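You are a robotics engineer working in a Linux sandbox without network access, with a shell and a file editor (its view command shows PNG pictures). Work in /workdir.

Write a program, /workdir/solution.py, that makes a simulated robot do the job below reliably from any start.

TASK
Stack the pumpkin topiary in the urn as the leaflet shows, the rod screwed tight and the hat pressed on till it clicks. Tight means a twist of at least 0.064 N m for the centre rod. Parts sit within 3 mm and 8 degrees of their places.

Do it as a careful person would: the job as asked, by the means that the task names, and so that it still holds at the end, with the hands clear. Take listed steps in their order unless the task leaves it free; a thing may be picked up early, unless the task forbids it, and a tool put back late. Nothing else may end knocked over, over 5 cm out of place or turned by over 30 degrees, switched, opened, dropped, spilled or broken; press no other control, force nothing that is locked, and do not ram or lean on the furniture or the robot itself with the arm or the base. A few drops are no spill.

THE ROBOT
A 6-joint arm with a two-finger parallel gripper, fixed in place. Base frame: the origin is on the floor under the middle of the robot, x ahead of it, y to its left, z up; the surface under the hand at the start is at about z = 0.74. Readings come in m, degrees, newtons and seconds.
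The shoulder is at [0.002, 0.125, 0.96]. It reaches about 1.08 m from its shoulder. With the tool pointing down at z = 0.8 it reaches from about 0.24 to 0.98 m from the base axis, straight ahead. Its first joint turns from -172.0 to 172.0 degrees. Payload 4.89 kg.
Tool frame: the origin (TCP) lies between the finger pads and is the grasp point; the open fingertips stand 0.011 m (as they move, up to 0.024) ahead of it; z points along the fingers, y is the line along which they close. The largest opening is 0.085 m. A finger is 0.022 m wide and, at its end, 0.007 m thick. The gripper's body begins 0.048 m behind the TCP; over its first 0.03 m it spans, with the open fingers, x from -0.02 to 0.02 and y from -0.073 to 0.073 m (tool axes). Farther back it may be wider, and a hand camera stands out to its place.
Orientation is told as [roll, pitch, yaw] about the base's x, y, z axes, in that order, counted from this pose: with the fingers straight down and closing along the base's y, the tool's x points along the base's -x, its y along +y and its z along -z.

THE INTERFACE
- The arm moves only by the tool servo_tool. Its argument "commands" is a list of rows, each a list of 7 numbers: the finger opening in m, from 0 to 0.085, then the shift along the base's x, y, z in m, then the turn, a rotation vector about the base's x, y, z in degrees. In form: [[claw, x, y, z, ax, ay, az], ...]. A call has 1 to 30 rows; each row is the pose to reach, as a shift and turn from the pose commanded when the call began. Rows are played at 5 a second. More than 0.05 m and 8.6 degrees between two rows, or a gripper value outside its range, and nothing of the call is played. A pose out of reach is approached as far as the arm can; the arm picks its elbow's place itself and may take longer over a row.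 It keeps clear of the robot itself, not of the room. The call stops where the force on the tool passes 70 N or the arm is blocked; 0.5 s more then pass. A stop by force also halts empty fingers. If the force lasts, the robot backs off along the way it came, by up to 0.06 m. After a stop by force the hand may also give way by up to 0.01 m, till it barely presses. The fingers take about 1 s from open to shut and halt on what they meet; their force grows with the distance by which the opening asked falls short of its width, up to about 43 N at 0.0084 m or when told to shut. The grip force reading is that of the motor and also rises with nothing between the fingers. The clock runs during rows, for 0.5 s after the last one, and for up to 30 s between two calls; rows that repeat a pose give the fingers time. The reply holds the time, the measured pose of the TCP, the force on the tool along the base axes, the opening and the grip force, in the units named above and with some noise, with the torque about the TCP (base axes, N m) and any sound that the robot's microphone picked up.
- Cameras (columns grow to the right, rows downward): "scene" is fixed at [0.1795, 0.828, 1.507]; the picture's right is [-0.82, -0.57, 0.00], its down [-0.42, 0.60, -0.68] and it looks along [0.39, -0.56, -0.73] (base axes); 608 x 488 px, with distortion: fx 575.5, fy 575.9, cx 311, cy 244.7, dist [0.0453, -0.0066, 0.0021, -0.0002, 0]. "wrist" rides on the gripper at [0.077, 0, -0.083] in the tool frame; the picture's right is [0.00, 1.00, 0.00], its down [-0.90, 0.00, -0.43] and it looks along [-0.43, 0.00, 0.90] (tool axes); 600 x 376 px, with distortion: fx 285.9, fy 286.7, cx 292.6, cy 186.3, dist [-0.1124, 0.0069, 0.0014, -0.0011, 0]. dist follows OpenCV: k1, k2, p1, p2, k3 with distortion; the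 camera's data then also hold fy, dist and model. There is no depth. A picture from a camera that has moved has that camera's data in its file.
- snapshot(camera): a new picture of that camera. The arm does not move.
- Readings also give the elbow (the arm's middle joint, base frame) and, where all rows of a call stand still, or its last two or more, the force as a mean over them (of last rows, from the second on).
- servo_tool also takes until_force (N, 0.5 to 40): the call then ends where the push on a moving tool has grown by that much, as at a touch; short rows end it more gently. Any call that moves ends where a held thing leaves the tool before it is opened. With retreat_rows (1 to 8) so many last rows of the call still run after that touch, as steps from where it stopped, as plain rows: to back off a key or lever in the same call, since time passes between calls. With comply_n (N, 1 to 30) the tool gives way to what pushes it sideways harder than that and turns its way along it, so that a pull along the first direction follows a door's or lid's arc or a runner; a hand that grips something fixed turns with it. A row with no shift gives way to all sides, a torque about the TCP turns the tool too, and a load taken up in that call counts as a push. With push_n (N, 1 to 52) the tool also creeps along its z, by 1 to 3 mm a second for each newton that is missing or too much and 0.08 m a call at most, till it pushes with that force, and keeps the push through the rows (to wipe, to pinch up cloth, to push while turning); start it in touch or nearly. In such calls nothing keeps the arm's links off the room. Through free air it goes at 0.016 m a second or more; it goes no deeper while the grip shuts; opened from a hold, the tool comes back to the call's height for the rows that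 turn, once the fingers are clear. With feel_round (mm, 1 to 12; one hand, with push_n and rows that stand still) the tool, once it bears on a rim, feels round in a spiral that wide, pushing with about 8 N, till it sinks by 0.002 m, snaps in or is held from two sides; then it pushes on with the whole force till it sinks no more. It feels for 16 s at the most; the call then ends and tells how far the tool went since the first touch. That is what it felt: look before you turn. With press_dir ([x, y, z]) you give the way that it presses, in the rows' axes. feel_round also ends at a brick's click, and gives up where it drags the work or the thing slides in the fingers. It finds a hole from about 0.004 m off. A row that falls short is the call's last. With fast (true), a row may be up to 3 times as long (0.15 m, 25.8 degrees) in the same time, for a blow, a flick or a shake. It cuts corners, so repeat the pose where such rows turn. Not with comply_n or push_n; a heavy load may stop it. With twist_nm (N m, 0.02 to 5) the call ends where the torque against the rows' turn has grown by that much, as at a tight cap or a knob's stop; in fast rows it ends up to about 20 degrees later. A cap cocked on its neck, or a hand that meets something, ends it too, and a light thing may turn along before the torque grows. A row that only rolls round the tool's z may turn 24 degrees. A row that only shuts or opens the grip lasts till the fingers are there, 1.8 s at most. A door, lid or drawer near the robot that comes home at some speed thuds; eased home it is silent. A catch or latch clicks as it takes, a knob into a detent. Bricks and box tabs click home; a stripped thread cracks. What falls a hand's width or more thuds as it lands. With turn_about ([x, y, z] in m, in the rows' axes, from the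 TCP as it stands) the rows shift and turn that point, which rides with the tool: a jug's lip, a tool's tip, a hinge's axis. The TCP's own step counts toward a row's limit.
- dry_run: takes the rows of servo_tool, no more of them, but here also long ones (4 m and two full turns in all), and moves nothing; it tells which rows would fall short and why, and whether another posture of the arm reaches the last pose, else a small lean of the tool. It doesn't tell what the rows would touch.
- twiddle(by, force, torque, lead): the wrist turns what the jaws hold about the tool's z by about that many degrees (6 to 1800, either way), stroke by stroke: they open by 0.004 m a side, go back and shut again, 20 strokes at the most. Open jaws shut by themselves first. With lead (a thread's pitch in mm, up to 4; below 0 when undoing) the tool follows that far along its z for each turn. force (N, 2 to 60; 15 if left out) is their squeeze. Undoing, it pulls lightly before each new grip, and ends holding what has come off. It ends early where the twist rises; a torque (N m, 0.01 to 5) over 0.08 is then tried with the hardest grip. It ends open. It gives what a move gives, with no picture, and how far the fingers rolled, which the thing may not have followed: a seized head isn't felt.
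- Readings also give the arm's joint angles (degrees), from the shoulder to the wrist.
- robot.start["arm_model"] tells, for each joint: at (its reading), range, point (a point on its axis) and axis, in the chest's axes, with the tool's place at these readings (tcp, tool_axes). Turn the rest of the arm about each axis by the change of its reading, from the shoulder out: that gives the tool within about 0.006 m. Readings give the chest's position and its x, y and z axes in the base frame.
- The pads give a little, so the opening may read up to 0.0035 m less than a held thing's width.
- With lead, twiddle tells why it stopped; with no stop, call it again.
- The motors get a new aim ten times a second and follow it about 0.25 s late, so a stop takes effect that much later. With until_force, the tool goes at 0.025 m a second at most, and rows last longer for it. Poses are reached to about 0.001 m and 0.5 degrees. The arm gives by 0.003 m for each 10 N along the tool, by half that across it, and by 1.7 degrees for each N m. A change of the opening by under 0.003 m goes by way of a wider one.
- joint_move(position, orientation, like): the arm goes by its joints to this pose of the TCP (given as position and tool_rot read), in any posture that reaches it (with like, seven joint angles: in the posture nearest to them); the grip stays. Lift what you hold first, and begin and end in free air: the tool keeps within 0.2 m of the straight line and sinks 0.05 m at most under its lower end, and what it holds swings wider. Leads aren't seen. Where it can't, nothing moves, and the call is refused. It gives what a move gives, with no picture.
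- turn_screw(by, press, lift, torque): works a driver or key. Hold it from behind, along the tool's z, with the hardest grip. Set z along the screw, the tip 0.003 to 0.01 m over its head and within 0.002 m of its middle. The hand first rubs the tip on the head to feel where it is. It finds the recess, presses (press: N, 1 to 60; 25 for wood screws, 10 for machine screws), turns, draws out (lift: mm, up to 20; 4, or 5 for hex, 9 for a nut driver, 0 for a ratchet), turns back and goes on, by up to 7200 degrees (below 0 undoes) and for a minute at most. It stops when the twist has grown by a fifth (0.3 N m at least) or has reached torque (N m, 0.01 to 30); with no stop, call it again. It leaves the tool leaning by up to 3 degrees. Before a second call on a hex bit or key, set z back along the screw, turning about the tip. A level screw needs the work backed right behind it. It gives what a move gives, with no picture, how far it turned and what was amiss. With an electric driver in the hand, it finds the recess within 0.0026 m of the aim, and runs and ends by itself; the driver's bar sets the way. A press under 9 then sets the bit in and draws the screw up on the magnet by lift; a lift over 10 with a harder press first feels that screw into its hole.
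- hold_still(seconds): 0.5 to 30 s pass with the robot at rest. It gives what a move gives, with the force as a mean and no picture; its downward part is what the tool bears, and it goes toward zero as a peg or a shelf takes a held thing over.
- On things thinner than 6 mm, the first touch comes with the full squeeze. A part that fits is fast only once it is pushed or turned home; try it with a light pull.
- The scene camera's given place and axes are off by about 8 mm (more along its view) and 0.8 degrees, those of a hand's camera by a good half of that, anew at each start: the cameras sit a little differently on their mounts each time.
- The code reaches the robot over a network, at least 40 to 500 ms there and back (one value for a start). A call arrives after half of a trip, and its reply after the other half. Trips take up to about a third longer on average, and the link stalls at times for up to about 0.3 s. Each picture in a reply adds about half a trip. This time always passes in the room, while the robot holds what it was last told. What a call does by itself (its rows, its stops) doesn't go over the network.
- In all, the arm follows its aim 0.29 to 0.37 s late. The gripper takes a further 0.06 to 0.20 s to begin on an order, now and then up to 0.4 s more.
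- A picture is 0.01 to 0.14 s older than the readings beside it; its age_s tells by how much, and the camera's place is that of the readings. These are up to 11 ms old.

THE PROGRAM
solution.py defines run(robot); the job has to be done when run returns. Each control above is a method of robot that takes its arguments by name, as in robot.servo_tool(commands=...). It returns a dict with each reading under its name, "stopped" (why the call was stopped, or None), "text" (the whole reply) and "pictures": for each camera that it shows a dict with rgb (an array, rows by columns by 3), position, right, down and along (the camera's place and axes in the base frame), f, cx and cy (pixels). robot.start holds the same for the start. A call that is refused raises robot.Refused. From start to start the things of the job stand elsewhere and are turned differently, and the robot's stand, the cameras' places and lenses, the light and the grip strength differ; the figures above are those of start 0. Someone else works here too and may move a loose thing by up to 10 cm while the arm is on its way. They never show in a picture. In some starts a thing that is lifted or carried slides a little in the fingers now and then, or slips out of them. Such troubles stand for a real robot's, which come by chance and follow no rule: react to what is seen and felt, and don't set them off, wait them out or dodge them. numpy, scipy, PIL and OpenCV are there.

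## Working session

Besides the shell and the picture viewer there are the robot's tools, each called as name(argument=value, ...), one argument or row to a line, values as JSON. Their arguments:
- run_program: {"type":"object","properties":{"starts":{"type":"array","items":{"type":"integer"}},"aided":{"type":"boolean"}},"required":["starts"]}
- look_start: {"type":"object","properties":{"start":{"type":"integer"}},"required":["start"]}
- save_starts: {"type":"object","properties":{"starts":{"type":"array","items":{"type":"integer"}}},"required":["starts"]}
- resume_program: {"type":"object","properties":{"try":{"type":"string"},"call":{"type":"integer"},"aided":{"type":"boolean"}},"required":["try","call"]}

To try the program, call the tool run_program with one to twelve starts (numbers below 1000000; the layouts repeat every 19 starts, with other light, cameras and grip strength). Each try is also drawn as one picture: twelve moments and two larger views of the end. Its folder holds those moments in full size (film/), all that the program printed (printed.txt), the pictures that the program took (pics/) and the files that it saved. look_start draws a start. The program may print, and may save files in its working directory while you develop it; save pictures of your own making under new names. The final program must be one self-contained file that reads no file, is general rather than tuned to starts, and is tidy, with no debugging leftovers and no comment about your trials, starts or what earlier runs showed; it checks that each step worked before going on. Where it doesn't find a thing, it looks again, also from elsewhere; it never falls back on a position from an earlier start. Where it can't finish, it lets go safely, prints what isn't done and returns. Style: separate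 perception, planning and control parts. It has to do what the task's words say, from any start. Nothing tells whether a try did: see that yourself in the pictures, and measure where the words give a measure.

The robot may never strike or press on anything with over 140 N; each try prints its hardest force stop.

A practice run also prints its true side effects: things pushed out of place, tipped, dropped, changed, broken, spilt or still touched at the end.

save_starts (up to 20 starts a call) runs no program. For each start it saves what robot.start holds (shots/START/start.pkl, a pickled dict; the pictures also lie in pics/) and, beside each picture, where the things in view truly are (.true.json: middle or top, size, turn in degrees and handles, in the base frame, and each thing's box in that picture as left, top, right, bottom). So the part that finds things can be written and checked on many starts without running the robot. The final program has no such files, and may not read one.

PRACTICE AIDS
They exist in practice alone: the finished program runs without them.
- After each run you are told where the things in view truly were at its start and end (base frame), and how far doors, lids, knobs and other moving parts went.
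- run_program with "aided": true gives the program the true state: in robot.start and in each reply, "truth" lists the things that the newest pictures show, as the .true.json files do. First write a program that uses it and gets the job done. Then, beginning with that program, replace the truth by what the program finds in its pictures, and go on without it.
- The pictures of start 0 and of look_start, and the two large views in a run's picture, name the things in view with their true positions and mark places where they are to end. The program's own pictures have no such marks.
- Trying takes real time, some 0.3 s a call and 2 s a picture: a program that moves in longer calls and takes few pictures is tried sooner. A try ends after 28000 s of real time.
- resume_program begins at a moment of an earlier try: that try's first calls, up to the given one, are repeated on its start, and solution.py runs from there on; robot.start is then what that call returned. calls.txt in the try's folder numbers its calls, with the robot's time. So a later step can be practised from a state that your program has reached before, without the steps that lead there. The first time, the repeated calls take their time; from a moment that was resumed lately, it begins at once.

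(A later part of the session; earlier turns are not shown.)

```bash
cd /workdir && cat src/10_common.py src/40_control.py
```

```text
"""Build the pumpkin topiary: rod, pumpkins and leaf collars in turn, then the hat.

Parts of this file:
  1. the kit, the hand and some geometry
  2. perception: what the pictures show
  3. planning: reach, clearance, grasps and paths
  4. control: moving and feeling
  5. the job, step by step
"""
import re
from collections.abc import Callable
from dataclasses import dataclass, field, replace
from functools import cached_property, lru_cache

import cv2
import numpy as np
from scipy import ndimage, optimize
from scipy.sparse import csgraph
from scipy.spatial.transform import Rotation

# =============================================================================
# 1. The kit, the hand and some geometry (m, degrees, N)
# =============================================================================


@dataclass(frozen=True)
class Kind:
    """A kind of thing on the table."""
    name: str
    colour: str
    radius: float
    height: float
    grip: float = 0.0    # width between the pads when it is held


ROD = Kind("centre rod", "wood", 0.006, 0.136, 0.012)
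LARGE = Kind("orange pumpkin", "orange", 0.0290, 0.040, 0.056)
MEDIUM = Kind("white pumpkin", "grey", 0.0253, 0.035, 0.0486)
SMALL = Kind("purple pumpkin", "purple", 0.0211, 0.030, 0.0407)
COLLAR = Kind("leaf collar", "leaf", 0.0239, 0.009, 0.0435)
HAT = Kind("witch hat", "black", 0.028, 0.056, 0.032)
MOSS = Kind("moss in the urn", "moss", 0.0474, 0.0)
PLINTH = Kind("plinth of the urn", "grey", 0.053, 0.0)
TRAY = Kind("tray", "grey", 0.135, 0.0)
LEAFLET = Kind("leaflet", "grey", 0.21, 0.0)

PUMPKINS = (LARGE, MEDIUM, SMALL)
STACK = (LARGE, COLLAR, MEDIUM, COLLAR, SMALL)      # from the moss upward, as on the leaflet
KIT = (ROD, *STACK, HAT)
LOBE = 45.0                                         # pumpkins and collars have eight lobes
BORE_RADIUS, HAT_SOCKET = 0.0069, 0.012

NOMINAL_TABLE = 0.74
URN_RADIUS, MOSS_HEIGHT = 0.055, 0.070
STUD_HEIGHT, THREAD_LENGTH = 0.012, 0.006
PLINTH_HEIGHT = 0.018
TRAY_SIZE, TRAY_CORNER, TRAY_FLOOR, TRAY_RIM = (0.17, 0.21), 0.014, 0.004, 0.012
PEG_RADIUS, PEG_FOOT, PEG_TOP = 0.012, 0.006, 0.024  # the rod waits on a peg on one of the trays
LEAFLET_LEAN, LEAFLET_HEIGHT = 30.0, 0.265
CLOTH_TIERS = ((0.01, 0.03), (0.025, 0.07), (0.04, 0.115))   # a heap's height, so far in from its edge
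THREAD_PITCH_MM = 1.0

FULL_OPEN, PAD_WIDTH = 0.085, 0.022
CAMERA_IN_TOOL = np.array([0.077, 0.0, -0.083])
CAMERA_PITCH = 25.5      # with this lean of the tool the hand camera looks straight down
THREADING_LEAN = 27.0    # with this lean the rod passes between the palm and the camera
HOVER = 0.05             # the last look at a part is taken this high over the grasp
UP = np.array([0.0, 0.0, 1.0])
TOOL_DOWN = np.diag([-1.0, 1.0, -1.0])


class Trouble(Exception):
    """A step did not work; the message says what was seen or felt."""


def rotation(vector_deg):
    return Rotation.from_rotvec(vector_deg, degrees=True).as_matrix()


def rotation_vector(matrix):
    return Rotation.from_matrix(matrix).as_rotvec(degrees=True)


def turn_between(a, b):
    """The least turn that takes the unit vector a to b."""
    cross = np.cross(a, b)
    return rotation(unit(cross) * np.degrees(np.arctan2(np.linalg.norm(cross), a @ b)))


def angle_between(a, b):
    return float(np.degrees(np.arccos(np.clip(a @ b, -1, 1))))


def square_grid(steps):
    """Level shifts, rows along y and columns along x."""
    return np.stack([*np.meshgrid(steps, steps), np.zeros((len(steps),) * 2)], -1)


def heading(angle):
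    angle = np.radians(angle)
    return np.stack([np.cos(angle), np.sin(angle), np.zeros_like(angle)], -1)


def azimuth(vector):
    return float(np.degrees(np.arctan2(vector[1], vector[0])))


def wrap(angle, period=360.0):
    return (angle + period / 2) % period - period / 2


def unit(vector):
    return vector / np.maximum(np.linalg.norm(vector, axis=-1, keepdims=True), 1e-12)


def apart(a, b):
    """Distance between two places seen from above."""
    return float(np.hypot(a[0] - b[0], a[1] - b[1]))


def at_height(point, z):
    return np.array([point[0], point[1], z])


@dataclass(frozen=True, eq=False)
class Thing:
    """A thing and its place; its own z is its axis, its own x points between two lobes."""
    kind: Kind
    centre: np.ndarray
    frame: np.ndarray = field(default_factory=lambda: np.eye(3))

    @property
    def axis(self):
        return self.frame[:, 2]

    @property
    def yaw(self):
        return azimuth(self.frame[:, 0])

    @property
    def tilt(self):
        return angle_between(self.axis, UP)

    @property
    def foot(self):
        return self.centre - self.axis * self.kind.height / 2

    @property
    def top(self):
        return self.centre + self.axis * self.kind.height / 2

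    def moved(self, shift, turn=np.zeros(3)):
        return Thing(self.kind, self.centre + shift, rotation(turn) @ self.frame)

    def to_own(self, place):
        return (place - self.centre) @ self.frame

    def to_base(self, own):
        return self.centre + own @ self.frame.T


@dataclass(frozen=True, eq=False)
class Pose:
    """A pose of the tool: its body leans toward the heading `yaw`, with the camera on top."""
    point: np.ndarray
    yaw: float
    lean: float = 0.0
    roll: float = 0.0

    @cached_property
    def axes(self):
        angles = [self.roll, self.lean, self.yaw]
        return Rotation.from_euler("xyz", angles, degrees=True).as_matrix() @ TOOL_DOWN

    def shifted(self, shift):
        return replace(self, point=self.point + shift)

    def raised(self, rise):
        return self.shifted(rise * UP)

    def turned(self, turn, pivot):
        """The pose after a turn, given as a matrix, about a place."""
        roll, lean, yaw = Rotation.from_matrix(turn @ self.axes @ TOOL_DOWN).as_euler("xyz", degrees=True)
        return Pose(pivot + turn @ (self.point - pivot), self.yaw + wrap(yaw - self.yaw), lean, roll)

    def toward(self, other, share):
        def mix(a, b):
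            return a + share * (b - a)
        return Pose(mix(self.point, other.point), mix(self.yaw, other.yaw),
                    mix(self.lean, other.lean), mix(self.roll, other.roll))

    def steps_to(self, other, shift, turn):
        """Poses along the straight way to `other`, no farther apart than shift and turn."""
        angle = np.hypot(other.yaw - self.yaw, np.hypot(other.lean - self.lean, other.roll - self.roll))
        count = int(np.ceil(max(np.linalg.norm(other.point - self.point) / shift, angle / turn, 1.0)))
        return [self.toward(other, (k + 1) / count) for k in range(count)]

    def with_tool_point_at(self, in_tool, place):
        """The same attitude, moved so that a point that rides with the tool is at `place`."""
        return replace(self, point=place - self.axes @ in_tool)

    def to_tool(self, place):
        return (place - self.point) @ self.axes

    def to_base(self, in_tool):
        return self.point + in_tool @ self.axes.T

    def holding(self, thing):
        """The thing in the tool's frame."""
        return Thing(thing.kind, self.to_tool(thing.centre), self.axes.T @ thing.frame)

    def carrying(self, held):
        """A held thing in the base frame."""
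        return Thing(held.kind, self.to_base(held.centre), self.axes @ held.frame)

    def placed(self, spheres):
        return np.c_[self.to_base(spheres[:, :3]), spheres[:, 3]]


@dataclass
class Scene:
    """What is known of the work place."""
    table: float = NOMINAL_TABLE
    moss: np.ndarray = None                      # middle of the moss in the urn
    urn_yaw: float = 0.0
    leaflet: Thing = None                        # middle of its lower edge; its x points into it
    trays: list = field(default_factory=list)
    cloth_distance: Callable = None              # how far places are from the heaps of cloth
    peg: np.ndarray = None
    loose: list = field(default_factory=list)
    mounted: int = 0                             # how many parts of the kit are in their places

    @property
    def wanted(self):
        return KIT[self.mounted:]

    def place(self, index):
        """A part of the kit as it sits in the finished topiary."""
        kind = KIT[index]
        foot = ROD.height - HAT_SOCKET if kind is HAT else sum(below.height for below in KIT[1:index])
        return Thing(kind, self.moss + (foot + kind.height / 2) * UP, rotation(self.urn_yaw * UP))

    def others(self, part):
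        return [other for other in self.loose if apart(other.centre, part.centre) > 0.02]

    def lies_flat(self, part):
        return part.tilt < 4.0 and part.foot[2] < self.support(part.centre) + 0.0025

    def support(self, place):
        """Height of the surface that a part at this place stands on."""
        return self.table + TRAY_FLOOR * any(tray_distance(tray, place) < 0 for tray in self.trays)


def box_distance(own, half_size, corner):
    """Signed distance from the edge of a rectangle with round corners, seen from above; below zero inside."""
    over = np.abs(own[..., :2]) - half_size + corner
    return np.linalg.norm(np.maximum(over, 0), axis=-1) + np.minimum(over.max(-1), 0) - corner


def tray_distance(tray, places):
    return box_distance(tray.to_own(places), np.array(TRAY_SIZE) / 2, TRAY_CORNER)


def fingertip_reach(opening):
    """How far the fingertips stand ahead of the TCP; they swing on links as they close."""
    link = 0.0571
    return 0.011 + link * (np.sqrt(1 - ((opening / 2 - 0.005) / link) ** 2) - 0.754)


def finger_spheres(opening):
    """Small spheres (x, y, z, radius) over the two fingers, in the tool frame."""
    half, tip = opening / 2, fingertip_reach(opening)
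    outline = [(0.001, 0.001), (0.006, 0.001), (0.012, 0.007), (0.012, 0.016), (0.012, 0.026)]
    return np.array([(x, side * (half + out), tip - back, 0.001) for side in (-1, 1)
                     for x in (-0.010, -0.005, 0.0, 0.005, 0.010) for out, back in outline])


def hand_spheres(opening):
    """Spheres over the linkage, the body and the camera, in the tool frame."""
    half, tip = opening / 2, fingertip_reach(opening)
    spheres = [(0, 0, z, 0.044) for z in (-0.125, -0.15, -0.18)]
    spheres += [(0.082, 0, -0.101, 0.023), (0.05, 0, -0.115, 0.010)]
    for side in (-1, 1):
        links = np.linspace((0, side * (half + 0.021), tip - 0.046), (0, side * 0.060, -0.076), 4)
        spheres += [(*place, 0.015) for place in links]
        spheres += [(0, side * (half + 0.006), tip - 0.040, 0.015), (0, side * 0.010, -0.066, 0.019),
                    (0, side * 0.030, -0.085, 0.020)]
        spheres += [(-0.044, side * 0.012, z, 0.017) for z in (-0.092, -0.110)]
    return np.array(spheres)


def finger_hulls(opening):
    """Corners of convex bodies round each finger and its links, in the tool frame."""
    half, tip = opening / 2, fingertip_reach(opening)
    finger = [(half + out, tip - back) for out, back in ((0, 0), (0.008, 0), (0.013, 0.006), (0.013, 0.04), (0, 0.04))]
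    links = [(half + 0.001, tip - 0.036), (half + 0.022, tip - 0.036), (0.072, -0.066), (0.3 * half + 0.002, -0.07)]
    return [np.array([(x, side * y, z) for y, z in outline for x in (-depth, depth)])
            for side in (-1, 1) for outline, depth in ((finger, 0.0115), (links, 0.016))]


# =============================================================================
# 4. Control
# =============================================================================


class Hand:
    """Moves the tool, and keeps the newest readings and what the fingers hold."""

    ROW_SHIFT, ROW_TURN, ROWS_PER_CALL = 0.035, 7.0, 30

    def __init__(self, robot, model):
        self.robot, self.model = robot, model
        self.reading = robot.start
        self.opening = FULL_OPEN      # what the fingers are told
        self.held = None              # the part between them, in the tool's frame
        self.holds_squarely = False   # whether that part still sits as it was taken
        self.heard = ""

    @property
    def pose(self):
        point = np.array(self.reading["position"], float)
        roll, lean, yaw = self.reading["tool_rot"]
        expected = self.model.natural_yaw(point) - self.reading["joint angles"][-1]
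        return Pose(point, expected + wrap(yaw - expected), lean, roll)

    @property
    def width(self):
        return float(self.reading["grip_width"])

    @property
    def gap(self):
        """The width between the fingers during the next move."""
        return self.opening if self.held is None else self.held.kind.grip

    @property
    def carried(self):
        """The held part in the base frame."""
        return self.pose.carrying(self.held)

    def grips(self, kind):
        return -0.003 < self.width - kind.grip < 0.005

    def command(self, control, **arguments):
        """Call a control of the robot, keep its readings, and see that a held part is still there."""
        try:
            self.reading = reply = control(**arguments)
        except self.robot.Refused as refusal:
            raise Trouble(f"the robot refused a move: {refusal}") from refusal
        self.heard += f" {reply.get('heard') or ''}"
        if self.held is not None:
            kind = self.held.kind
            if "left the tool" in (reply["stopped"] or "") or self.width < 0.006:
                self.held = None
                raise Trouble(f"the {kind.name} slipped out of the fingers")
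            if self.holds_squarely and not self.grips(kind):
                self.holds_squarely = False
                raise Trouble(f"the {kind.name} has turned in the fingers")
        return reply

    def rows(self, poses):
        start, rows, last = self.pose, [], np.zeros(3)
        for pose in poses:
            turn = rotation_vector(pose.axes @ start.axes.T)
            last = min((turn, turn - 360 * unit(turn)), key=lambda way: np.linalg.norm(way - last))
            rows.append([self.opening, *(pose.point - start.point), *last])
        return np.array(rows).tolist()

    def play(self, poses, **options):
        """Go through these poses, a row for each; returns why that stopped early, or None."""
        for chunk in np.array_split(np.arange(len(poses)), -(-len(poses) // self.ROWS_PER_CALL)):
            rows = self.rows([poses[k] for k in chunk])
            stopped = self.command(self.robot.servo_tool, commands=rows, **options)["stopped"]
            if stopped:
                return stopped
        return None

    def rehearse(self, route):
        """For each leg of a route: whether the robot would get through it."""
        for stretch in (1, 1.5, 2, 3, 5, 9):
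            legs = [a.steps_to(b, 0.04 * stretch, 12.0 * stretch) for a, b in zip([self.pose] + route, route)]
            if sum(map(len, legs)) <= self.ROWS_PER_CALL:
                break
        leg_of_row = [k for k, leg in enumerate(legs) for _ in leg]
        reached = np.ones(len(route), bool)
        try:
            text = self.robot.dry_run(commands=self.rows(sum(legs, [])))["text"]
        except self.robot.Refused:
            return ~reached
        short = re.search(r"would fall short: rows? ([\d, ]+)", text)
        if short:
            reached[[leg_of_row[int(row) - 1] for row in re.findall(r"\d+", short.group(1))]] = False
        return reached

    def follow(self, route):
        """Go through free air along these way points, and come to rest."""
        poses = [pose for a, b in zip([self.pose] + route, route)
                 for pose in a.steps_to(b, self.ROW_SHIFT, self.ROW_TURN)]
        stopped = self.play(poses + poses[-1:])
        if stopped:
            raise Trouble(f"a move was stopped: {stopped}")
        if np.linalg.norm(self.pose.point - route[-1].point) > 0.008:
            raise Trouble("the arm did not get to where it was sent")

    def line_up(self, in_tool, place, rises):
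        """Bring a point that rides with the tool over a place in stages; going down takes up the play."""
        for rise in rises:
            self.follow([self.pose.with_tool_point_at(in_tool, place + rise * UP)])

    def feel_along(self, shift, force, row):
        """Go straight by this shift, `row` at a time; True if something was touched on the way."""
        return self.play(self.pose.steps_to(self.pose.shifted(shift), row, 3.0), until_force=force) is not None

    def load(self):
        """Force and torque on the tool, at rest."""
        reply = self.command(self.robot.hold_still, seconds=0.5)
        return np.array(reply.get("mean force", reply["force"]), float), np.array(reply["wrist_torque"], float)

    def give_way(self, pivot, may_turn):
        """Yield a little to a push from the side and to a twist about `pivot`; False if there is neither."""
        force, torque = self.load()
        push, twist = at_height(force, 0.0), at_height(torque - np.cross(pivot - self.pose.point, force), 0.0)
        pushed, twisted = np.linalg.norm(push) > 0.7, may_turn and np.linalg.norm(twist) > 0.05
        if pushed or twisted:
            pose = self.pose.turned(rotation(1.2 * twisted * unit(twist)), pivot)
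            self.play([pose.shifted(pushed * (0.0004 * unit(push) + 0.00015 * push))] * 2)
        return pushed or twisted

    def set_opening(self, opening):
        self.held, self.opening = None, float(np.clip(opening, 0.0, FULL_OPEN))
        self.play([self.pose] * 3)

    def take(self, part):
        """Shut the fingers on a part; the pads bring it to their middle."""
        self.set_opening(0.0)
        if not self.grips(part.kind):
            raise Trouble(f"the fingers shut to {1000 * self.width:.0f} mm, which does not suit the {part.kind.name}")
        held = self.pose.holding(part)
        self.held, self.holds_squarely = held.moved(np.array([0.0, -held.centre[1], 0.0])), True

    def twiddle(self, by, torque):
        """Turn what is between the fingers; returns whether the twist rose to `torque`."""
        self.held = None
        reply = self.command(self.robot.twiddle, by=by, force=15, torque=torque, lead=THREAD_PITCH_MM)
        self.opening = min(FULL_OPEN, self.width)
        return "rose to the torque" in (reply["stopped"] or "")
```

```bash
cd /workdir && cat src/21_finding.py
```

```text
# ---- Finding things on the table --------------------------------------------

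FINGER_MARGIN_PX = 15
LOBE_TURNS = np.arange(-LOBE / 2, LOBE / 2, LOBE / 6)
MOUNT_SPREAD = (0.004, 0.004, 0.008, 0.5, 0.5, 0.5)     # how far off the hand camera may sit


class TopView:
    """Pictures laid out as a map of a square piece of one level."""

    def __init__(self, views, middle, reach, cell):
        self.views, self.cell = views, cell
        self.places = middle + square_grid(np.arange(-reach, reach, cell))
        self.pixels = [view.project(self.places) for view in views]
        self.clear = [sample(cv2.erode(view.clear, np.ones((FINGER_MARGIN_PX,) * 2)), pixels)
                      for view, pixels in zip(views, self.pixels)]

    def kernel_places(self, reach):
        return square_grid(self.cell * np.arange(-int(reach / self.cell), int(reach / self.cell) + 1))

    @cached_property
    def seen(self):
        return np.sum(self.clear, 0)

    def total(self, colour):
        """In how many of the views each place has this colour."""
        return np.sum([sample(view.colours[colour], pixels) * clear
                       for view, pixels, clear in zip(self.views, self.pixels, self.clear)], 0)

    def mean(self, total, kernel):
        """Mean under a kernel round each place; it fades where little of the kernel was seen."""
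        kernel = (kernel / kernel.sum()).astype(np.float32)
        return smear(total, kernel) / np.maximum(smear(self.seen, kernel), 0.7)

    def colour_between(self, colour, inner, outer):
        radii = np.linalg.norm(self.kernel_places(outer), axis=-1)
        return self.mean(self.total(colour), (radii >= inner) & (radii <= outer))

    def roundness(self, radius):
        """How well a circle of this radius round each place follows edges."""
        around = self.kernel_places(radius + 0.006)
        ring = np.exp(-0.5 * ((np.linalg.norm(around, axis=-1) - radius) / 0.0015) ** 2)
        twice = 2 * np.arctan2(around[..., 1], around[..., 0])
        ring /= ring.sum()
        total = 0.0
        for view, pixels, clear in zip(self.views, self.pixels, self.clear):
            tone = sample(view.tone, pixels) * np.float32([1.0, 2.0, 2.0])
            dx, dy = (cv2.Sobel(tone, cv2.CV_32F, k, 1 - k, scale=1 / 4) for k in (1, 0))
            weight = cv2.erode(clear, np.ones((3, 3))) / ((dx * dx + dy * dy).sum(-1) + 0.1 ** 2)
            total += smear((dx * dx - dy * dy).sum(-1) * weight, ring * np.cos(twice))
            total += smear((2 * dx * dy).sum(-1) * weight, ring * np.sin(twice))
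        return total / np.maximum(smear(self.seen, ring), 0.8)

    @cached_property
    def greying(self):
        """The x and y of vectors that point from wood to grey; nearly 1 long where all views show such an edge."""
        total = 0.0
        for view, pixels, clear in zip(self.views, self.pixels, self.clear):
            blueness = cv2.GaussianBlur(sample(view.tone, pixels) @ np.float32([0, -1, 1]), (0, 0), 1.0)
            slope = np.array(np.gradient(blueness)[::-1])
            total += slope * cv2.erode(clear, np.ones((5, 5))) / np.hypot(np.hypot(*slope), 0.04)
        return total / np.maximum(self.seen, 1)

    def peaks(self, score, spacing, least):
        """(score, place) of the local maxima, the best first."""
        size = 2 * int(spacing / self.cell) + 1
        found = np.argwhere((score == ndimage.maximum_filter(score, size)) & (score > least))
        return sorted(((float(score[r, c]), self.places[r, c]) for r, c in found), key=lambda peak: -peak[0])


def smear(image, kernel):
    return cv2.filter2D(image.astype(np.float32), -1, kernel.astype(np.float32), borderType=cv2.BORDER_CONSTANT)


def find_moss(views, near, reach=0.6):
    """The green disc in the urn, on the level of `near`, or None. A stack may hide its middle."""
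    top = TopView(views, near, reach, 0.003)
    score = top.colour_between("moss", 0.031, 0.043) - top.colour_between("moss", 0.054, 0.066)
    peaks = top.peaks(cv2.GaussianBlur(score, (0, 0), 1.0), 0.05, 0.55)
    return Thing(MOSS, peaks[0][1]) if peaks else None


def best_border(top, greying, kind, yaws, allowed):
    """The tray or leaflet whose border follows edges between wood and grey best, or None."""
    around, rated = top.kernel_places(kind.radius + 0.01), []
    for yaw in yaws:
        own = around @ rotation(yaw * UP)
        outside = box_distance(own, np.array(TRAY_SIZE) / 2, TRAY_CORNER) if kind is TRAY else -own[..., 0]
        border = np.exp(-0.5 * (outside / 0.003) ** 2) * (np.abs(own[..., 1]) < kind.radius)
        inward = np.array(np.gradient(-outside / top.cell)[::-1]) * border / border.sum()
        score = sum(map(smear, greying, inward)) * allowed(top.places, yaw)
        place = np.unravel_index(score.argmax(), score.shape)
        rated.append((score[place], Thing(kind, top.places[place], rotation(yaw * UP))))
    score, thing = max(rated, key=lambda pair: pair[0])
    return thing if score > 0.45 else None


def off_trays(trays, places, margin):
    return np.all([tray_distance(tray, places) > margin for tray in trays], 0)


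def find_trays(views, scene):
    top, trays = TopView(views, at_height(scene.moss, scene.table + TRAY_RIM), 0.5, 0.004), []
    for _ in range(2):
        free = off_trays(trays, top.places, 0.07)
        tray = best_border(top, top.greying, TRAY, np.arange(0, 180, 3), lambda places, yaw: free)
        if tray is not None:
            trays.append(tray)
    return trays


def find_leaflet(views, overviews, scene):
    """The lower edge of the leaflet, which stands behind the urn and faces it; or None."""
    def behind_urn(places, yaw):
        return (np.abs((places - scene.moss) @ heading(yaw) - 0.23) < 0.17) & \
               (np.abs((places - scene.moss) @ heading(yaw + 90)) < 0.2)

    top, wide = (TopView(some, at_height(scene.moss, scene.table), 0.62, 0.005) for some in (views, overviews))
    greying = np.where(ndimage.binary_erosion(top.seen > 0.5, iterations=2), top.greying, wide.greying)
    greying *= off_trays(scene.trays, top.places, 0.015)
    return best_border(top, greying, LEAFLET, azimuth(scene.moss) + np.arange(-90, 91, 3), behind_urn)


def behind_leaflet(scene, places):
    if scene.leaflet is None:
        return np.zeros(places.shape[:-1], bool)
    own = scene.leaflet.to_own(places)
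    return (own[..., 0] > -0.005) & (np.abs(own[..., 1]) < LEAFLET.radius + 0.4 * own[..., 0])


def open_table(scene, places):
    """Whether places are where a loose part can be: not in the urn, and not behind the leaflet."""
    beside_urn = np.linalg.norm((places - scene.moss)[..., :2], axis=-1) > URN_RADIUS + 0.005
    return beside_urn & ~behind_leaflet(scene, places)


def find_cloth(views, overviews, scene):
    """Heaps of cloth are patches of orange or purple that are much larger than any pumpkin. Returns
    a function that tells how far places are from them, seen from above and below zero inside; or None."""
    top, wide = (TopView(some, at_height(scene.moss, scene.table + 0.015), 0.7, 0.005) for some in (views, overviews))
    heaps, fringe = np.zeros(top.seen.shape, bool), 0.012
    for colour in ("orange", "purple"):
        votes = top.total(colour) + 0.9 * np.minimum(wide.total(colour), 1)
        cloth = (votes > 0.5 * (top.seen + 0.9 * np.minimum(wide.seen, 1))) & ~behind_leaflet(scene, top.places)
        cloth = ndimage.binary_fill_holes(ndimage.binary_closing(cloth, iterations=2))
        depth = ndimage.distance_transform_edt(cloth) * top.cell
        heaps |= ndimage.binary_propagation(depth > 0.04, mask=depth > fringe)
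    if not heaps.any():
        return None
    distance = (ndimage.distance_transform_edt(~heaps) - ndimage.distance_transform_edt(heaps)) * top.cell - fringe
    nearness, corner, cell = np.float32(1 - distance), top.places[0, 0], top.cell
    return lambda places: 1 - sample(nearness, (places - corner)[..., :2] / cell)


def part_candidates(kind, views, scene, near, reach):
    """(score, part) for each place round `near` that has the roundness and colour of a standing part."""
    level, radius = {ROD: (PEG_FOOT, PEG_RADIUS), HAT: (0.005, HAT.radius)}.get(
        kind, (kind.height / 2 + 0.003, kind.radius - 0.0013))
    top = TopView(views, at_height(near, scene.table + level), reach, 0.002)

    def inside(*colours):
        return sum(top.colour_between(colour, 0.0, 0.8 * radius) for colour in colours)

    colour = top.colour_between(kind.colour, 0.4 * radius, 0.8 * radius)
    if kind is HAT:                 # its brim may shine grey, but its band stays orange
        band = inside("orange")
        colour = (1.5 * colour + 4 * np.minimum(band, 0.1)) * (band < 0.6) * (inside("purple", "leaf") < 0.3)
    elif kind is MEDIUM:            # in shadow it takes on the colour of the table
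        colour = (1 + colour) / 2 * (1 - 2 * inside("orange", "purple", "leaf", "moss", "black"))
    elif kind is ROD:               # what shows from above is the round foot of its peg, without a brim
        brimless = ndimage.maximum_filter(top.roundness(HAT.radius), 9) < 0.6
        colour *= 2 * top.colour_between("grey", 1.2 * radius, 2 * radius) * brimless
    else:
        colour -= top.colour_between(kind.colour, 1.35 * radius, 1.7 * radius)
    score = top.roundness(radius) * np.clip(colour, 0, 1) * open_table(scene, top.places)
    return [(value, standing(kind, place, scene)) for value, place in top.peaks(score, 0.02, 0.25)]


def standing(kind, place, scene):
    foot = scene.table + PEG_FOOT if kind is ROD else scene.support(place)
    return Thing(kind, at_height(place, foot + kind.height / 2))


def in_sight(thing, view):
    """How much of the thing's lines is in the picture and not behind the fingers."""
    own = lines_of(thing, view)[0]
    return float(sample(view.clear, view.project(thing.to_base(own))).mean())


def confirm(part, views, reach):
    """Measure an upright part that is within `reach` of its place, in the two views that show it best."""
    def worth(view):
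        return in_sight(part, view) ** 3 / np.linalg.norm(view.position - part.centre)

    shown = sorted((view for view in views if in_sight(part, view) > 0.55), key=worth)[-2:]
    if not shown:
        return Measurement(part, 0.0, 0.0)
    lobed = part.kind in STACK
    part = best_match(part, shown, reach, LOBE_TURNS if lobed else (0.0,))
    return measure(part, shown, (0.003, 0.003, 0.0), (0.0, 0.0, 6.0 * lobed))


def find_parts(kind, views, scene, near, reach):
    """(sureness, part) for the parts of this kind that stand round `near`, the surest first."""
    rated = []
    for score, part in part_candidates(kind, views, scene, near, reach)[:6]:
        found = confirm(part, views, 0.005)
        if score * found.support > 0.23 and found.support > 0.45:
            rated.append((score * found.support, found.thing))
    return sorted(rated, key=lambda pair: -pair[0])


def update_parts(scene, views, near, reach):
    """Bring the list of loose parts up to date; returns those that the views show."""
    def is_new(part):
        return all(apart(part.centre, other.centre) > 0.02 for other in seen)

    def may_be_there(part):
        return max(in_sight(part, view) for view in views) < 0.8 or confirm(part, views, 0.003).support > 0.45

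    rated = [pair for kind in dict.fromkeys(scene.wanted)
             for pair in find_parts(kind, views, scene, near, reach)[:scene.wanted.count(kind)]]
    seen = []
    for _, part in sorted(rated, key=lambda pair: -pair[0]):
        if is_new(part):
            seen.append(part)
    scene.loose = [part for part in scene.loose if is_new(part) and may_be_there(part)] + seen
    return seen


def find_patches(kind, views, scene):
    """Places on the table that have the colour and size of a part, however it lies; the clearest first."""
    top = TopView(views, at_height(scene.moss, scene.table + TRAY_RIM), 0.7, 0.003)
    inside, around = (top.colour_between(kind.colour, *np.multiply(radii, kind.radius)) for radii in ((0, 1), (1.5, 2)))
    score = cv2.GaussianBlur(inside - 2 * around, (0, 0), 2.0) * open_table(scene, top.places)
    return [place for _, place in top.peaks(score, 0.03, 0.1)]


def patch_near(view, colour, place):
    """The pixels of the patch of this colour that is nearest to a place, or None."""
    labels = ndimage.label(ndimage.binary_opening(view.colours[colour], iterations=2))[0]
    rows, columns = np.nonzero(labels)
    if not len(rows):
        return None
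    pixels, labels = np.c_[columns, rows], labels[rows, columns]
    return pixels[labels == labels[np.linalg.norm(pixels - view.project(place), axis=1).argmin()]]


def measure_fallen(kind, near, views):
    """A pumpkin or collar in any attitude, fitted first to the extent of its patch in each view, then to
    its edges. Its two faces are alike, so the upper one is taken as its top."""
    directions = heading(np.arange(0, 360, 15.0))[:, :2].T
    patches = [(view, patch_near(view, kind.colour, near)) for view in views]
    extents = [(view, (patch @ directions).max(0)) for view, patch in patches if patch is not None]
    if len(extents) < 2:
        return Measurement(Thing(kind, near), 0.0, 0.0)

    def posed(values):
        return Thing(kind, near + 0.02 * values[:3], rotation(45 * values[3:]))

    def misses(values):
        points = posed(values).to_base(surface(kind)[::5])
        return np.concatenate([(view.project(points) @ directions).max(0) - extent for view, extent in extents])

    guesses = np.c_[np.zeros((8, 3)), heading(np.arange(0, 360, 45.0))]
    fits = [optimize.least_squares(misses, guess, loss="cauchy", f_scale=2.0, max_nfev=40) for guess in guesses]
    part = best_match(posed(min(fits, key=lambda fit: fit.cost).x), views, 0.0, LOBE_TURNS)
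    if part.axis[2] < 0:
        part = part.moved(0.0, 180 * part.frame[:, 0])
    return measure(part, views, 0.002, 5.0)


def update_furnishings(scene, views, overviews):
    """Find the trays, the leaflet and the cloths in the hand camera's views and the scene camera's."""
    scene.trays = [measure(tray, views, (0.005, 0.005, 0.0), (0.0, 0.0, 2.0), reaches=(5, 2.5, 1.5)).thing
                   for tray in find_trays(views, scene)]
    leaflet = find_leaflet(views, overviews, scene)
    if leaflet is not None:
        scene.leaflet = measure(leaflet, views, (0.006, 0.006, 0.0), (0.0, 0.0, 2.0), reaches=(6, 3, 1.5)).thing
    scene.cloth_distance = find_cloth(views, overviews, scene)


def calibrate(views, moss, height_spread):
    """Correct the hand camera's mount, so that all views agree on the disc of moss; measures that disc.
    A rough fit to the middles of the green patches comes before the fine one to their edges."""
    moss_spread = (0.01, 0.01, height_spread)
    discs = [(view, find_moss([view], moss, 0.1)) for view in views]
    middles = [(view, view.project(disc.centre)) for view, disc in discs if disc is not None]

    def posed(values):
        for view in views:
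            view.correct(values[3:] * MOUNT_SPREAD)
        return moss + values[:3] * moss_spread

    def residuals(values):
        centre = posed(values)
        return np.append([(view.project(centre) - pixel) / 2 for view, pixel in middles], values)

    rough = Thing(MOSS, posed(optimize.least_squares(residuals, np.zeros(9), loss="soft_l1").x))
    return measure(rough, views, moss_spread, mount_spread=MOUNT_SPREAD, reaches=(8, 5, 3, 2, 1.5))


def measure_urn_yaw(scene, views):
    plinth = Thing(PLINTH, at_height(scene.moss, scene.table + PLINTH_HEIGHT))
    plinth = best_match(plinth, views, 0.0, np.arange(0, 90, 2.0))
    return measure(plinth, views, 0.0, (0.0, 0.0, 3.0)).thing.yaw


def measure_moss(view, expected):
    """The middle of the moss, on the level where it is expected, or None."""
    for guess in (Thing(MOSS, expected), find_moss([view], expected, 0.2)):
        if guess is not None:
            found = measure(guess, [view], (0.004, 0.004, 0.0), reaches=(6, 3, 1.5))
            if found.support * found.visible > 0.42:
                return found.thing.centre
    return None


def measure_held(part, view):
    """A held part that may have slid or turned in the fingers."""
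    if part.kind is ROD:
        return measure(part, [view], 0.003, (1.5, 1.5, 0.0), reaches=(8, 4, 2.5, 1.5))
    lobed = part.kind in STACK
    part = best_match(part, [view], 0.008, LOBE_TURNS if lobed else (0.0,))
    return measure(part, [view], 0.003, (4.0, 4.0, 6.0 * lobed), reaches=(5, 3, 2, 1.5))


def revised_hold(expected, seen):
    """A held part stays where the fingers took it, unless the picture clearly shows that it slid or tipped."""
    shift, tipped = seen.foot - expected.foot, angle_between(seen.axis, expected.axis)
    if np.hypot(*shift[:2]) > 0.002 or abs(shift[2]) > 0.0035 or tipped > (5.0 if seen.kind is COLLAR else 2.5):
        return seen
    return replace(expected, frame=turn_between(seen.axis, expected.axis) @ seen.frame)


def rod_is_down(view, scene):
    """Whether the rod stands on the urn's axis with its foot on the moss."""
    rod = scene.place(0)
    seen = measure(rod, [view], (0.0003, 0.0003, 0.004), reaches=(6, 3, 1.5))
    return seen.support > 0.6 and seen.thing.centre[2] < rod.centre[2] + 0.0025


def shows_on_stack(view, scene):
    """Whether the next part of the kit is in its place, where its colour covers that of the part below."""
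    part = scene.place(scene.mounted)
    below = KIT[scene.mounted - 1] if scene.mounted > 1 else MOSS
    ring = np.vstack([circle(radius, 0.0, 36)[0] for radius in (0.011, 0.013, 0.015)])
    pixels = view.project(ring + (part.foot + 0.008 * UP if part.kind is HAT else part.top))
    own, beneath = (sample(view.colours[kind.colour], pixels).mean() for kind in (part.kind, below))
    return own > beneath


class Eyes:
    """Takes pictures, and keeps the correction for the hand camera's mount."""

    def __init__(self, robot, hand):
        self.robot, self.hand = robot, hand
        self.mount = np.zeros(6)

    def hand_view(self):
        hulls = [self.hand.pose.to_base(corners) for corners in finger_hulls(self.hand.width)]
        return View(self.robot.snapshot(camera="wrist")["pictures"]["wrist"], self.mount, hulls)

    def overview(self):
        return View(self.robot.snapshot(camera="scene")["pictures"]["scene"])
```

```bash
cd /workdir && cat src/30_planning.py
```

```text
# =============================================================================
# 3. Planning
# =============================================================================

APPROACH = (HOVER + 0.01, 0.025, 0.008, 0.0)      # heights over a grasp at which the hand needs room


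class ArmModel:
    """Kinematics of the arm in the posture it starts in: elbow up, wrist over the tool."""

    JOINT_MARGIN = 4.0
    LEAST_ELBOW_BEND = 14.0

    def __init__(self, start):
        model = start["arm_model"]
        chest, turn = np.array(start["chest position"]), np.array(start["chest axes"]).T
        self.moving = [i for i, (low, high) in enumerate(model["range"]) if high > low]
        self.home = np.array(model["at"], float)[self.moving]
        self.points = np.array(model["point"], float)[self.moving] @ turn.T + chest
        self.axes = unit(np.array(model["axis"], float)[self.moving] @ turn.T)
        self.tcp = turn @ np.array(model["tcp"]) + chest
        self.tool = turn @ Rotation.from_matrix(np.array(model["tool_axes"]).T).as_matrix()
        self.low, self.high = (np.array(model["range"], float)[self.moving]
                               + [self.JOINT_MARGIN, -self.JOINT_MARGIN]).T
        self.low[2] = self.LEAST_ELBOW_BEND
        self.home_yaw = azimuth(-self.tool[:, 0])

    def forward(self, joints):
        """For rows of joint angles: joint points, joint axes, TCP and tool axes."""
        count = len(joints)
        turn, shift = np.tile(np.eye(3), (count, 1, 1)), np.zeros((count, 3))
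        points, axes = [], []
        for i, (point, axis) in enumerate(zip(self.points, self.axes)):
            points.append(turn @ point + shift)
            axes.append(turn @ axis)
            turn = turn @ rotation(np.outer(joints[:, i] - self.home[i], axis))
            shift = points[-1] - turn @ point
        return np.stack(points, 1), np.stack(axes, 1), turn @ self.tcp + shift, turn @ self.tool

    def natural_yaw(self, point):
        """The yaw at which the last joint is in the middle of its range."""
        return self.home_yaw + self.home[5] + self.swing(point)

    def swing(self, point):
        pivot = self.points[0]
        return azimuth(point - pivot) - azimuth(self.tcp - pivot)

    def inverse(self, poses):
        """Joint angles for each pose, and whether the arm gets there within its limits."""
        goal = np.array([pose.point for pose in poses])
        goal_axes = np.array([pose.axes for pose in poses])
        joints = np.tile(self.home, (len(poses), 1))
        joints[:, 0] += [self.swing(pose.point) for pose in poses]
        joints[:, 5] = [self.natural_yaw(pose.point) - pose.yaw for pose in poses]
        for _ in range(25):
            points, axes, tcp, tool = self.forward(joints)
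            twist = np.radians(rotation_vector(goal_axes @ tool.transpose(0, 2, 1)))
            error = np.hstack([goal - tcp, 0.3 * twist])
            miss = np.linalg.norm(error, axis=1)
            if miss.max() < 2e-4:
                break
            jacobian = np.concatenate([np.cross(axes, tcp[:, None] - points), 0.3 * axes], 2)
            normal = jacobian @ jacobian.transpose(0, 2, 1) + 1e-5 * np.eye(6)
            step = np.degrees(np.linalg.solve(normal, jacobian @ error[..., None])[..., 0])
            joints += step * np.minimum(1, 20 / (np.abs(step).max(1, keepdims=True) + 1e-9))
            joints[:, 2] = np.maximum(joints[:, 2], self.low[2] / 2)
        within = ((joints >= self.low) & (joints <= self.high)).all(1)
        return joints, within & (miss < 1e-3) & (np.abs(joints[:, 4] - 90) < 70)

    def link_spheres(self, joints):
        """Spheres (x, y, z, radius) round the forearm and the wrist, for rows of joint angles."""
        points, _, _, tool = self.forward(joints)
        elbow, first, second, flange = points[:, 2], points[:, 3], points[:, 4], points[:, 5]
        out = -tool[:, :, 2]
        centre = flange + out * np.sum((second - flange) * out, 1, keepdims=True)
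        links = [(elbow, first, 9), (first, second + 0.02 * unit(second - first), 5),
                 (second - 0.02 * unit(centre - second), centre, 4), (centre + 0.02 * out, flange, 4)]
        places = np.concatenate([np.linspace(a, b, count, axis=1) for a, b, count in links], 1)
        return np.concatenate([places, np.full(places.shape[:2] + (1,), 0.055)], 2)


def part_spheres(part):
    """Spheres over a part, in whatever frame the part is given in."""
    kind = part.kind
    if kind is ROD:
        thick = kind.radius
        own = np.linspace(-UP, UP, 12) * (kind.height / 2 - thick)
    else:
        thick = 0.003 if kind is HAT else kind.height / 2
        own = circle(kind.radius - thick, thick - kind.height / 2, 12)[0]
    return np.c_[part.to_base(own), np.full(len(own), thick)]


class Obstacles:
    """Distances to all that stands on the table; most of it is taken as upright cylinders."""

    def __init__(self, scene):
        self.scene = scene
        posts = []
        if scene.moss is not None:
            x, y, z = scene.moss
            posts += [(x, y, URN_RADIUS, z + 0.002), (x, y, 0.003, z + STUD_HEIGHT)]
        if scene.peg is not None:
            posts.append((*scene.peg[:2], 0.004, scene.table + PEG_TOP))
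        for part in scene.loose + [scene.place(index) for index in range(scene.mounted)]:
            posts += self.posts_of(part)
        self.posts = posts

    @staticmethod
    def posts_of(part):
        kind, (x, y, _) = part.kind, part.centre
        if kind is HAT:
            return [(x, y, kind.radius, part.foot[2] + 0.004), (x, y, kind.grip / 2, part.top[2])]
        return [(x, y, kind.radius, part.top[2])]

    def distance(self, places):
        def beside_and_above(beside, above):
            return np.where((beside > 0) & (above > 0), np.hypot(beside, above), np.maximum(beside, above))

        scene, z = self.scene, places[..., 2]
        nearest = np.full(z.shape, 1.0)
        for x, y, radius, top in self.posts:
            beside = np.hypot(places[..., 0] - x, places[..., 1] - y) - radius
            nearest = np.minimum(nearest, beside_and_above(beside, z - top))
        if scene.moss is not None:
            beside = box_distance((places - scene.moss) @ rotation(scene.urn_yaw * UP), PLINTH.radius + 0.002, 0.0)
            nearest = np.minimum(nearest, beside_and_above(beside, z - scene.table - PLINTH_HEIGHT))
        for tray in scene.trays:
            beside = np.abs(tray_distance(tray, places) + 0.003) - 0.003
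            nearest = np.minimum(nearest, beside_and_above(beside, z - scene.table - TRAY_RIM))
        if scene.cloth_distance is not None:
            beside = scene.cloth_distance(places)
            for inset, height in CLOTH_TIERS:
                nearest = np.minimum(nearest, beside_and_above(beside + inset, z - scene.table - height))
        if scene.leaflet is not None:
            lean = np.radians(LEAFLET_LEAN)
            setback = np.clip(z - scene.table, 0, LEAFLET_HEIGHT) * np.tan(lean)
            before = (setback - scene.leaflet.to_own(places)[..., 0]) * np.cos(lean) - 0.003
            nearest = np.minimum(nearest, np.maximum(before, z - scene.table - LEAFLET_HEIGHT - 0.01))
        return nearest


def approach_opening(kind):
    return kind.grip + (0.022 if kind in (ROD, HAT) else 0.016)


def grip_poses(part, yaw, lean):
    """Poses that hold an upright part from this side: the deep hold first, then a shallow one."""
    kind, pose = part.kind, Pose(part.centre, yaw, lean)
    if kind is ROD:
        return [replace(pose, point=part.top - 0.022 * UP)]
    sine, cosine = np.sin(np.radians(max(lean, 0.1))), np.cos(np.radians(lean))
    corner = np.array([-PAD_WIDTH / 2, 0, fingertip_reach(kind.grip)])
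    level, up = np.array([cosine, 0, sine]), np.array([sine, 0, -cosine])
    # The pads' lowest corner comes `below` the middle of the part, and `bearing` below its widest band.
    if kind is HAT:
        depths = [(kind.height / 2 - 0.005, 0.006)]
    elif kind is COLLAR:
        depths = [(0.0037, 0.004)]
    else:
        depths = [(below, below) for below in (min(0.014, kind.height / 2 - 0.003), 0.006)]
    poses = []
    for below, bearing in depths:
        back = -bearing * sine / cosine
        front = min(bearing * cosine / sine, PAD_WIDTH / cosine + back)
        poses.append(pose.with_tool_point_at(corner + below * up + (back + front) / 2 * level, part.centre))
    return poses


def rod_passes(held, length):
    """Whether the rod misses palm and camera when it stands out of a held part by this length."""
    x, _, z = (held.top + np.outer(np.linspace(0, length, 20), held.axis)).T
    palm = (z < -0.046) & (x - ROD.radius < 0.021 + 0.017 * (z < -0.08))
    camera = (z < -0.082) & (x + ROD.radius > 0.064)
    return length < 0 or not (palm | camera).any()


def upright_attitude(held):
    """Lean and roll of the tool that make a held part stand upright, as far as the tool can lean."""
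    x, y, z = TOOL_DOWN @ held.axis * -np.sign(held.axis[2])
    return float(np.clip(-np.degrees(np.arcsin(x)), -30, 48)), float(np.degrees(np.arctan2(y, max(z, 0.5))))


def next_aim(misses, catch):
    """Where a pin most likely is, as a shift from where it was seen, now that it was missed at these
    shifts. A part goes over the pin when it comes within `catch` of it."""
    shifts = square_grid(np.linspace(-5 * catch, 5 * catch, 41))
    chance = (1 + np.sum(shifts ** 2, -1) / catch ** 2) ** -2.0
    for miss in misses:
        chance *= 1 - 0.9 * np.exp(-(np.linalg.norm(shifts - at_height(miss, 0.0), axis=-1) / catch) ** 4)
    return shifts[np.unravel_index(ndimage.gaussian_filter(chance, 2.5).argmax(), chance.shape)]


class Planner:
    """Chooses poses and paths that the arm can reach without touching anything."""

    PATH_MARGIN = 0.015
    LEANS = (THREADING_LEAN, 14.0, 0.0, 35.0, 42.0)

    def __init__(self, model, scene, hand):
        self.model, self.scene, self.hand = model, scene, hand

    def supposing(self, **changes):
        """A planner for the scene with some things changed or left out."""
        return Planner(self.model, replace(self.scene, **changes), self.hand)

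    # ---- Reach and room ----

    @property
    def hub(self):
        """A place in open space, between the base and the urn, where the tool can take any attitude."""
        bearing = 0.0 if self.scene.moss is None else np.clip(azimuth(self.scene.moss), -50, 90)
        return 0.52 * heading(bearing) + (self.scene.table + 0.34) * UP

    def clearance(self, poses, openings, held=None):
        """For each pose the least gap round fingers, hand, arm and held part, with the fingers at
        each of the openings; -1 if out of reach."""
        obstacles = Obstacles(self.scene)
        joints, reached = self.model.inverse(poses)
        fingers = np.vstack([finger_spheres(opening) for opening in np.atleast_1d(openings)])
        body = hand_spheres(np.max(openings))
        if held is not None:
            fingers = np.vstack([fingers, part_spheres(held)])

        def gaps(spheres, table_counts):
            distance = obstacles.distance(spheres[..., :3])
            if table_counts:
                distance = np.minimum(distance, spheres[..., 2] - self.scene.table)
            return (distance - spheres[..., 3]).min(1)

        # The bulkier and the less exactly known a piece of the robot is, the more room it gets.
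        gap = np.minimum.reduce([gaps(np.array([pose.placed(fingers) for pose in poses]), False),
                                 gaps(np.array([pose.placed(body) for pose in poses]), True) - 0.003,
                                 gaps(self.model.link_spheres(joints), True) - 0.010])
        return np.where(reached, gap, -1.0)

    def swung(self, pose):
        """The pose with the whole arm swung a little toward the hub, and so away from the robot's body."""
        turn = np.clip(self.model.swing(self.hub) - self.model.swing(pose.point), -8.0, 8.0)
        return pose.turned(rotation(turn * UP), self.model.points[0])

    def robot_accepts(self, poses):
        """Whether the robot, which knows its own body, would reach these poses by way of the hub."""
        leaving, coming = self.swung(self.hand.pose), self.swung(poses[0])
        way = [leaving, replace(leaving, point=self.hub), replace(coming, point=self.hub), coming]
        return self.hand.rehearse(way + poses)[len(way):].all()

    def best(self, options, openings, held=None, enough=0.015, least=0.001):
        """Of options (poses, cost), the last pose of the one that has room at the lowest cost, or None."""
        if not options:
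            return None
        gaps = np.split(self.clearance([pose for poses, _ in options for pose in poses], openings, held),
                        np.cumsum([len(poses) for poses, _ in options])[:-1])
        rated = sorted((cost + 3 * max(0.0, 1 - gap.min() / enough), k)
                       for k, ((_, cost), gap) in enumerate(zip(options, gaps)) if gap.min() >= least)
        return next((options[k][0][-1] for _, k in rated if self.robot_accepts(options[k][0])), None)

    def yaws(self, point, step, phase=0.0):
        """All yaws phase + k * step that the last joint allows near this point."""
        middle = self.model.natural_yaw(point)
        first = middle + wrap(phase - middle, step)
        return [yaw for yaw in first + step * np.arange(-180 // step, 180 // step + 1) if abs(yaw - middle) < 178]

    # ---- Paths ----

    def way_points(self, start, goal):
        """Poses that a path may go through: over its ends, from there toward the hub, and at the hub."""
        places = [self.hub]
        for end, other in ((start, goal), (goal, start)):
            inward = unit(at_height(self.hub - end.point, 0.0))
            heights = {end.point[2] + rise for rise in (0.02, 0.06, 0.12, 0.2)} | {other.point[2]}
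            places += [at_height(end.point + shift * inward, z) for shift in (0.0, 0.12) for z in heights
                       if end.point[2] < z < self.hub[2] + 0.1]
        return [replace(end, point=place) for place in places for end in (start, goal)] + \
               [self.swung(end.raised(rise)) for end in (start, goal) for rise in (0.0, 0.06, 0.12)]

    def path(self, goal):
        """The shortest clear way from here to goal, through as few way points as will do."""
        hand = self.hand
        nodes = [hand.pose, goal] + self.way_points(hand.pose, goal)
        gaps = self.clearance(nodes, hand.gap, hand.held)
        if gaps[1] < 0:
            raise Trouble("a pose that is needed is blocked or out of reach")

        def room_needed(poses):
            points = np.array([pose.point for pose in poses])
            near_ends = [max(gaps[k], -0.02) - 0.002 + 0.1 * np.linalg.norm(points - nodes[k].point, axis=1)
                         for k in (0, 1)]
            return np.minimum(self.PATH_MARGIN, np.minimum(*near_ends))

        @lru_cache(maxsize=None)
        def is_clear(a, b):
            poses = nodes[a].steps_to(nodes[b], 0.012, 5.0)
            return (self.clearance(poses, hand.gap, hand.held) >= room_needed(poses)).all()

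        places = np.array([(*pose.point, pose.yaw / 400, pose.lean / 200) for pose in nodes])
        length = np.linalg.norm(places[:, None] - places, axis=-1) + 0.03
        length[:, gaps < room_needed(nodes)] = np.inf
        while True:
            before = csgraph.dijkstra(length, indices=0, return_predecessors=True)[1]
            if before[1] < 0:
                raise Trouble("no clear path was found for the arm")
            legs = [(before[1], 1)]
            while legs[0][0] != 0:
                legs.insert(0, (before[legs[0][0]], legs[0][0]))
            blocked = next((leg for leg in legs if not is_clear(*leg)), None)
            if blocked is None:
                route = [nodes[end] for _, end in legs]
                blocked = next((leg for leg, reached in zip(legs, hand.rehearse(route)) if not reached), None)
                if blocked is None:
                    return route
            length[blocked] = np.inf

    # ---- Poses to look from ----

    @staticmethod
    def camera_pose(target, distance, yaw, lean, aside=(0.0, 0.0)):
        """The pose from which the hand camera sees target, `aside` of the picture's middle."""
        pitch = np.radians(CAMERA_PITCH)
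        along, down = np.array([-np.sin(pitch), 0, np.cos(pitch)]), np.array([-np.cos(pitch), 0, -np.sin(pitch)])
        ray = unit(along + aside[0] * np.array([0.0, 1.0, 0.0]) + aside[1] * down)
        return Pose(target, yaw, lean).with_tool_point_at(CAMERA_IN_TOOL + distance * ray, target)

    def close_view(self, target, distance, yaw, lean=CAMERA_PITCH, aside=(0.0, 0.0)):
        """A free pose near the one asked for, from which the hand camera sees target, or None."""
        options = [([self.camera_pose(target, distance + farther, turned, lean + steeper, aside)],
                    abs(turned - yaw) / 100 + 20 * farther + steeper / 8)
                   for farther in (0.0, 0.04, 0.08) for steeper in (0, 15, 30) for turned in self.yaws(target, 15, yaw)]
        return self.best(options, self.hand.gap, self.hand.held, enough=0.03, least=0.012)

    def high_view(self, target, turn=0.0):
        """A pose over all that stands on the table, as near as can be to looking down on target, or None."""
        options = []
        for share in np.arange(0, 0.9, 0.1):
            place = at_height(target + share * (self.hub - target), self.scene.table)
            options += [([self.camera_pose(place, 0.44, self.model.natural_yaw(place) + turn + more, 15.0)],
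                         10 * share + abs(more) / 60) for more in (0, -25, 25, -50, 50)]
        return self.best(options, self.hand.gap, self.hand.held)

    # ---- Poses to work in ----

    def grasp(self, part, rod_length):
        """A pose that holds an upright part and leaves a way for the rod, if that is to stand out of the
        part; None if there is none. A collar is safest with each pad square on a leaf."""
        kind, options = part.kind, []
        leans = {ROD: (0.0, 14.0, 27.0), HAT: np.arange(0.0, 43.0, 7.0)}.get(kind, self.LEANS)
        for rank, lean in enumerate(leans):
            for yaw in self.yaws(part.centre, LOBE / 2 if kind is COLLAR else LOBE / 4, part.yaw):
                between_leaves = kind is COLLAR and abs(wrap(yaw - part.yaw, LOBE)) < LOBE / 4
                for shallow, pose in enumerate(grip_poses(part, yaw, lean)):
                    cost = 5 * rank + 25 * between_leaves + 1.2 * shallow + abs(yaw - self.hand.pose.yaw) / 400
                    if rod_passes(pose.holding(part), rod_length):
                        options.append(([pose.raised(rise) for rise in APPROACH], cost))
        return self.best_grasp(part, options, least=0.001)

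    def grasp_of_fallen(self, part):
        """A pose that holds a pumpkin or collar in any attitude across a diameter that is about level, and
        from which the tool can turn it well toward upright; None if there is none."""
        fingers, options = finger_spheres(approach_opening(part.kind)), []
        for across in heading(np.arange(LOBE / 2, 360, LOBE if part.kind is COLLAR else LOBE / 4)) @ part.frame.T:
            slope = turn_between(unit(at_height(across, 0.0)), across)
            for yaw in self.yaws(part.centre, 360, azimuth(across) - 90) if abs(across[2]) < 0.45 else ():
                for pose in (each for lean in self.LEANS for each in grip_poses(part, yaw, lean)):
                    pose = pose.turned(slope, part.centre)
                    if pose.placed(fingers)[:, 2].min() > self.scene.support(part.centre) + 0.002:
                        held = pose.holding(part)
                        level = abs(Pose(pose.point, 0.0, *upright_attitude(held)).carrying(held).axis[2])
                        options.append(([pose.raised(rise) for rise in APPROACH], abs(across[2]) - 5 * level))
        return self.best_grasp(part, options, least=-0.002)

    def best_grasp(self, part, options, least):
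        """The fingers need room all the way in as they shut, or they would take a tray's rim along."""
        sweep = (approach_opening(part.kind), part.kind.grip + 0.001)
        return self.supposing(loose=self.scene.others(part), peg=None).best(options, sweep, enough=0.008, least=least)

    def dragging(self, collar):
        """A pose with the shut fingers on a collar, or None, and the shift that takes the collar into the open."""
        planner = self.supposing(loose=self.scene.others(collar))
        shifts = heading(np.arange(0, 360, 10.0))[:, None] * np.linspace(0, 0.045, 10)[:, None]
        room = Obstacles(planner.scene).distance(standing(COLLAR, collar.centre, self.scene).centre + shifts)
        shift = shifts[np.minimum(room, 0.05).sum(1).argmax(), -1]
        spot = collar.top + COLLAR.radius / 2 * unit(shift)
        poses = [Pose(spot, yaw, lean).with_tool_point_at(fingertip_reach(0.0) * UP, spot)
                 for lean in (0.0, 14.0, 27.0) for yaw in self.yaws(spot, 15.0)]
        options = [([pose.shifted(shift), pose.raised(HOVER), pose], pose.lean / 10) for pose in poses]
        return planner.best(options, 0.0, enough=0.008), shift

    def setting_pose(self, place, travel):
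        """The pose that sets the held part upright on its place, coming from `travel` above it; or None."""
        held, now = self.hand.held, self.hand.pose
        lean, roll = upright_attitude(held)
        if held.kind in STACK:
            yaws = self.yaws(place.centre, LOBE, place.yaw - Pose(now.point, 0.0, lean, roll).carrying(held).yaw)
        else:
            yaws = self.yaws(place.centre, 15.0, now.yaw)
        wished = self.model.natural_yaw(place.centre) if held.kind is ROD else now.yaw
        options = []
        for yaw in yaws:
            pose = Pose(place.foot, yaw, lean, roll).with_tool_point_at(held.foot, place.foot)
            options.append(([pose.raised(travel), pose.raised(travel / 2), pose], abs(yaw - wished) / 100))
        return self.supposing(mounted=0).best(options, approach_opening(held.kind), enough=0.02, least=-0.002)

    def free_place(self, kind):
        """A place for a part on the open table, on the robot's side of the urn."""
        scene = self.scene
        around = heading(azimuth(self.hub - scene.moss if apart(self.hub, scene.moss) > 0.1 else -scene.moss)
                         + np.arange(-80, 81, 10.0))
        places = np.concatenate([scene.moss + radius * around for radius in (0.15, 0.18, 0.21)])
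        places[:, 2] = scene.table + TRAY_RIM
        room = np.minimum(Obstacles(scene).distance(places), 0.07) - 0.05 * np.linalg.norm(places - self.hub, axis=1)
        return standing(kind, places[room.argmax()], scene)
```

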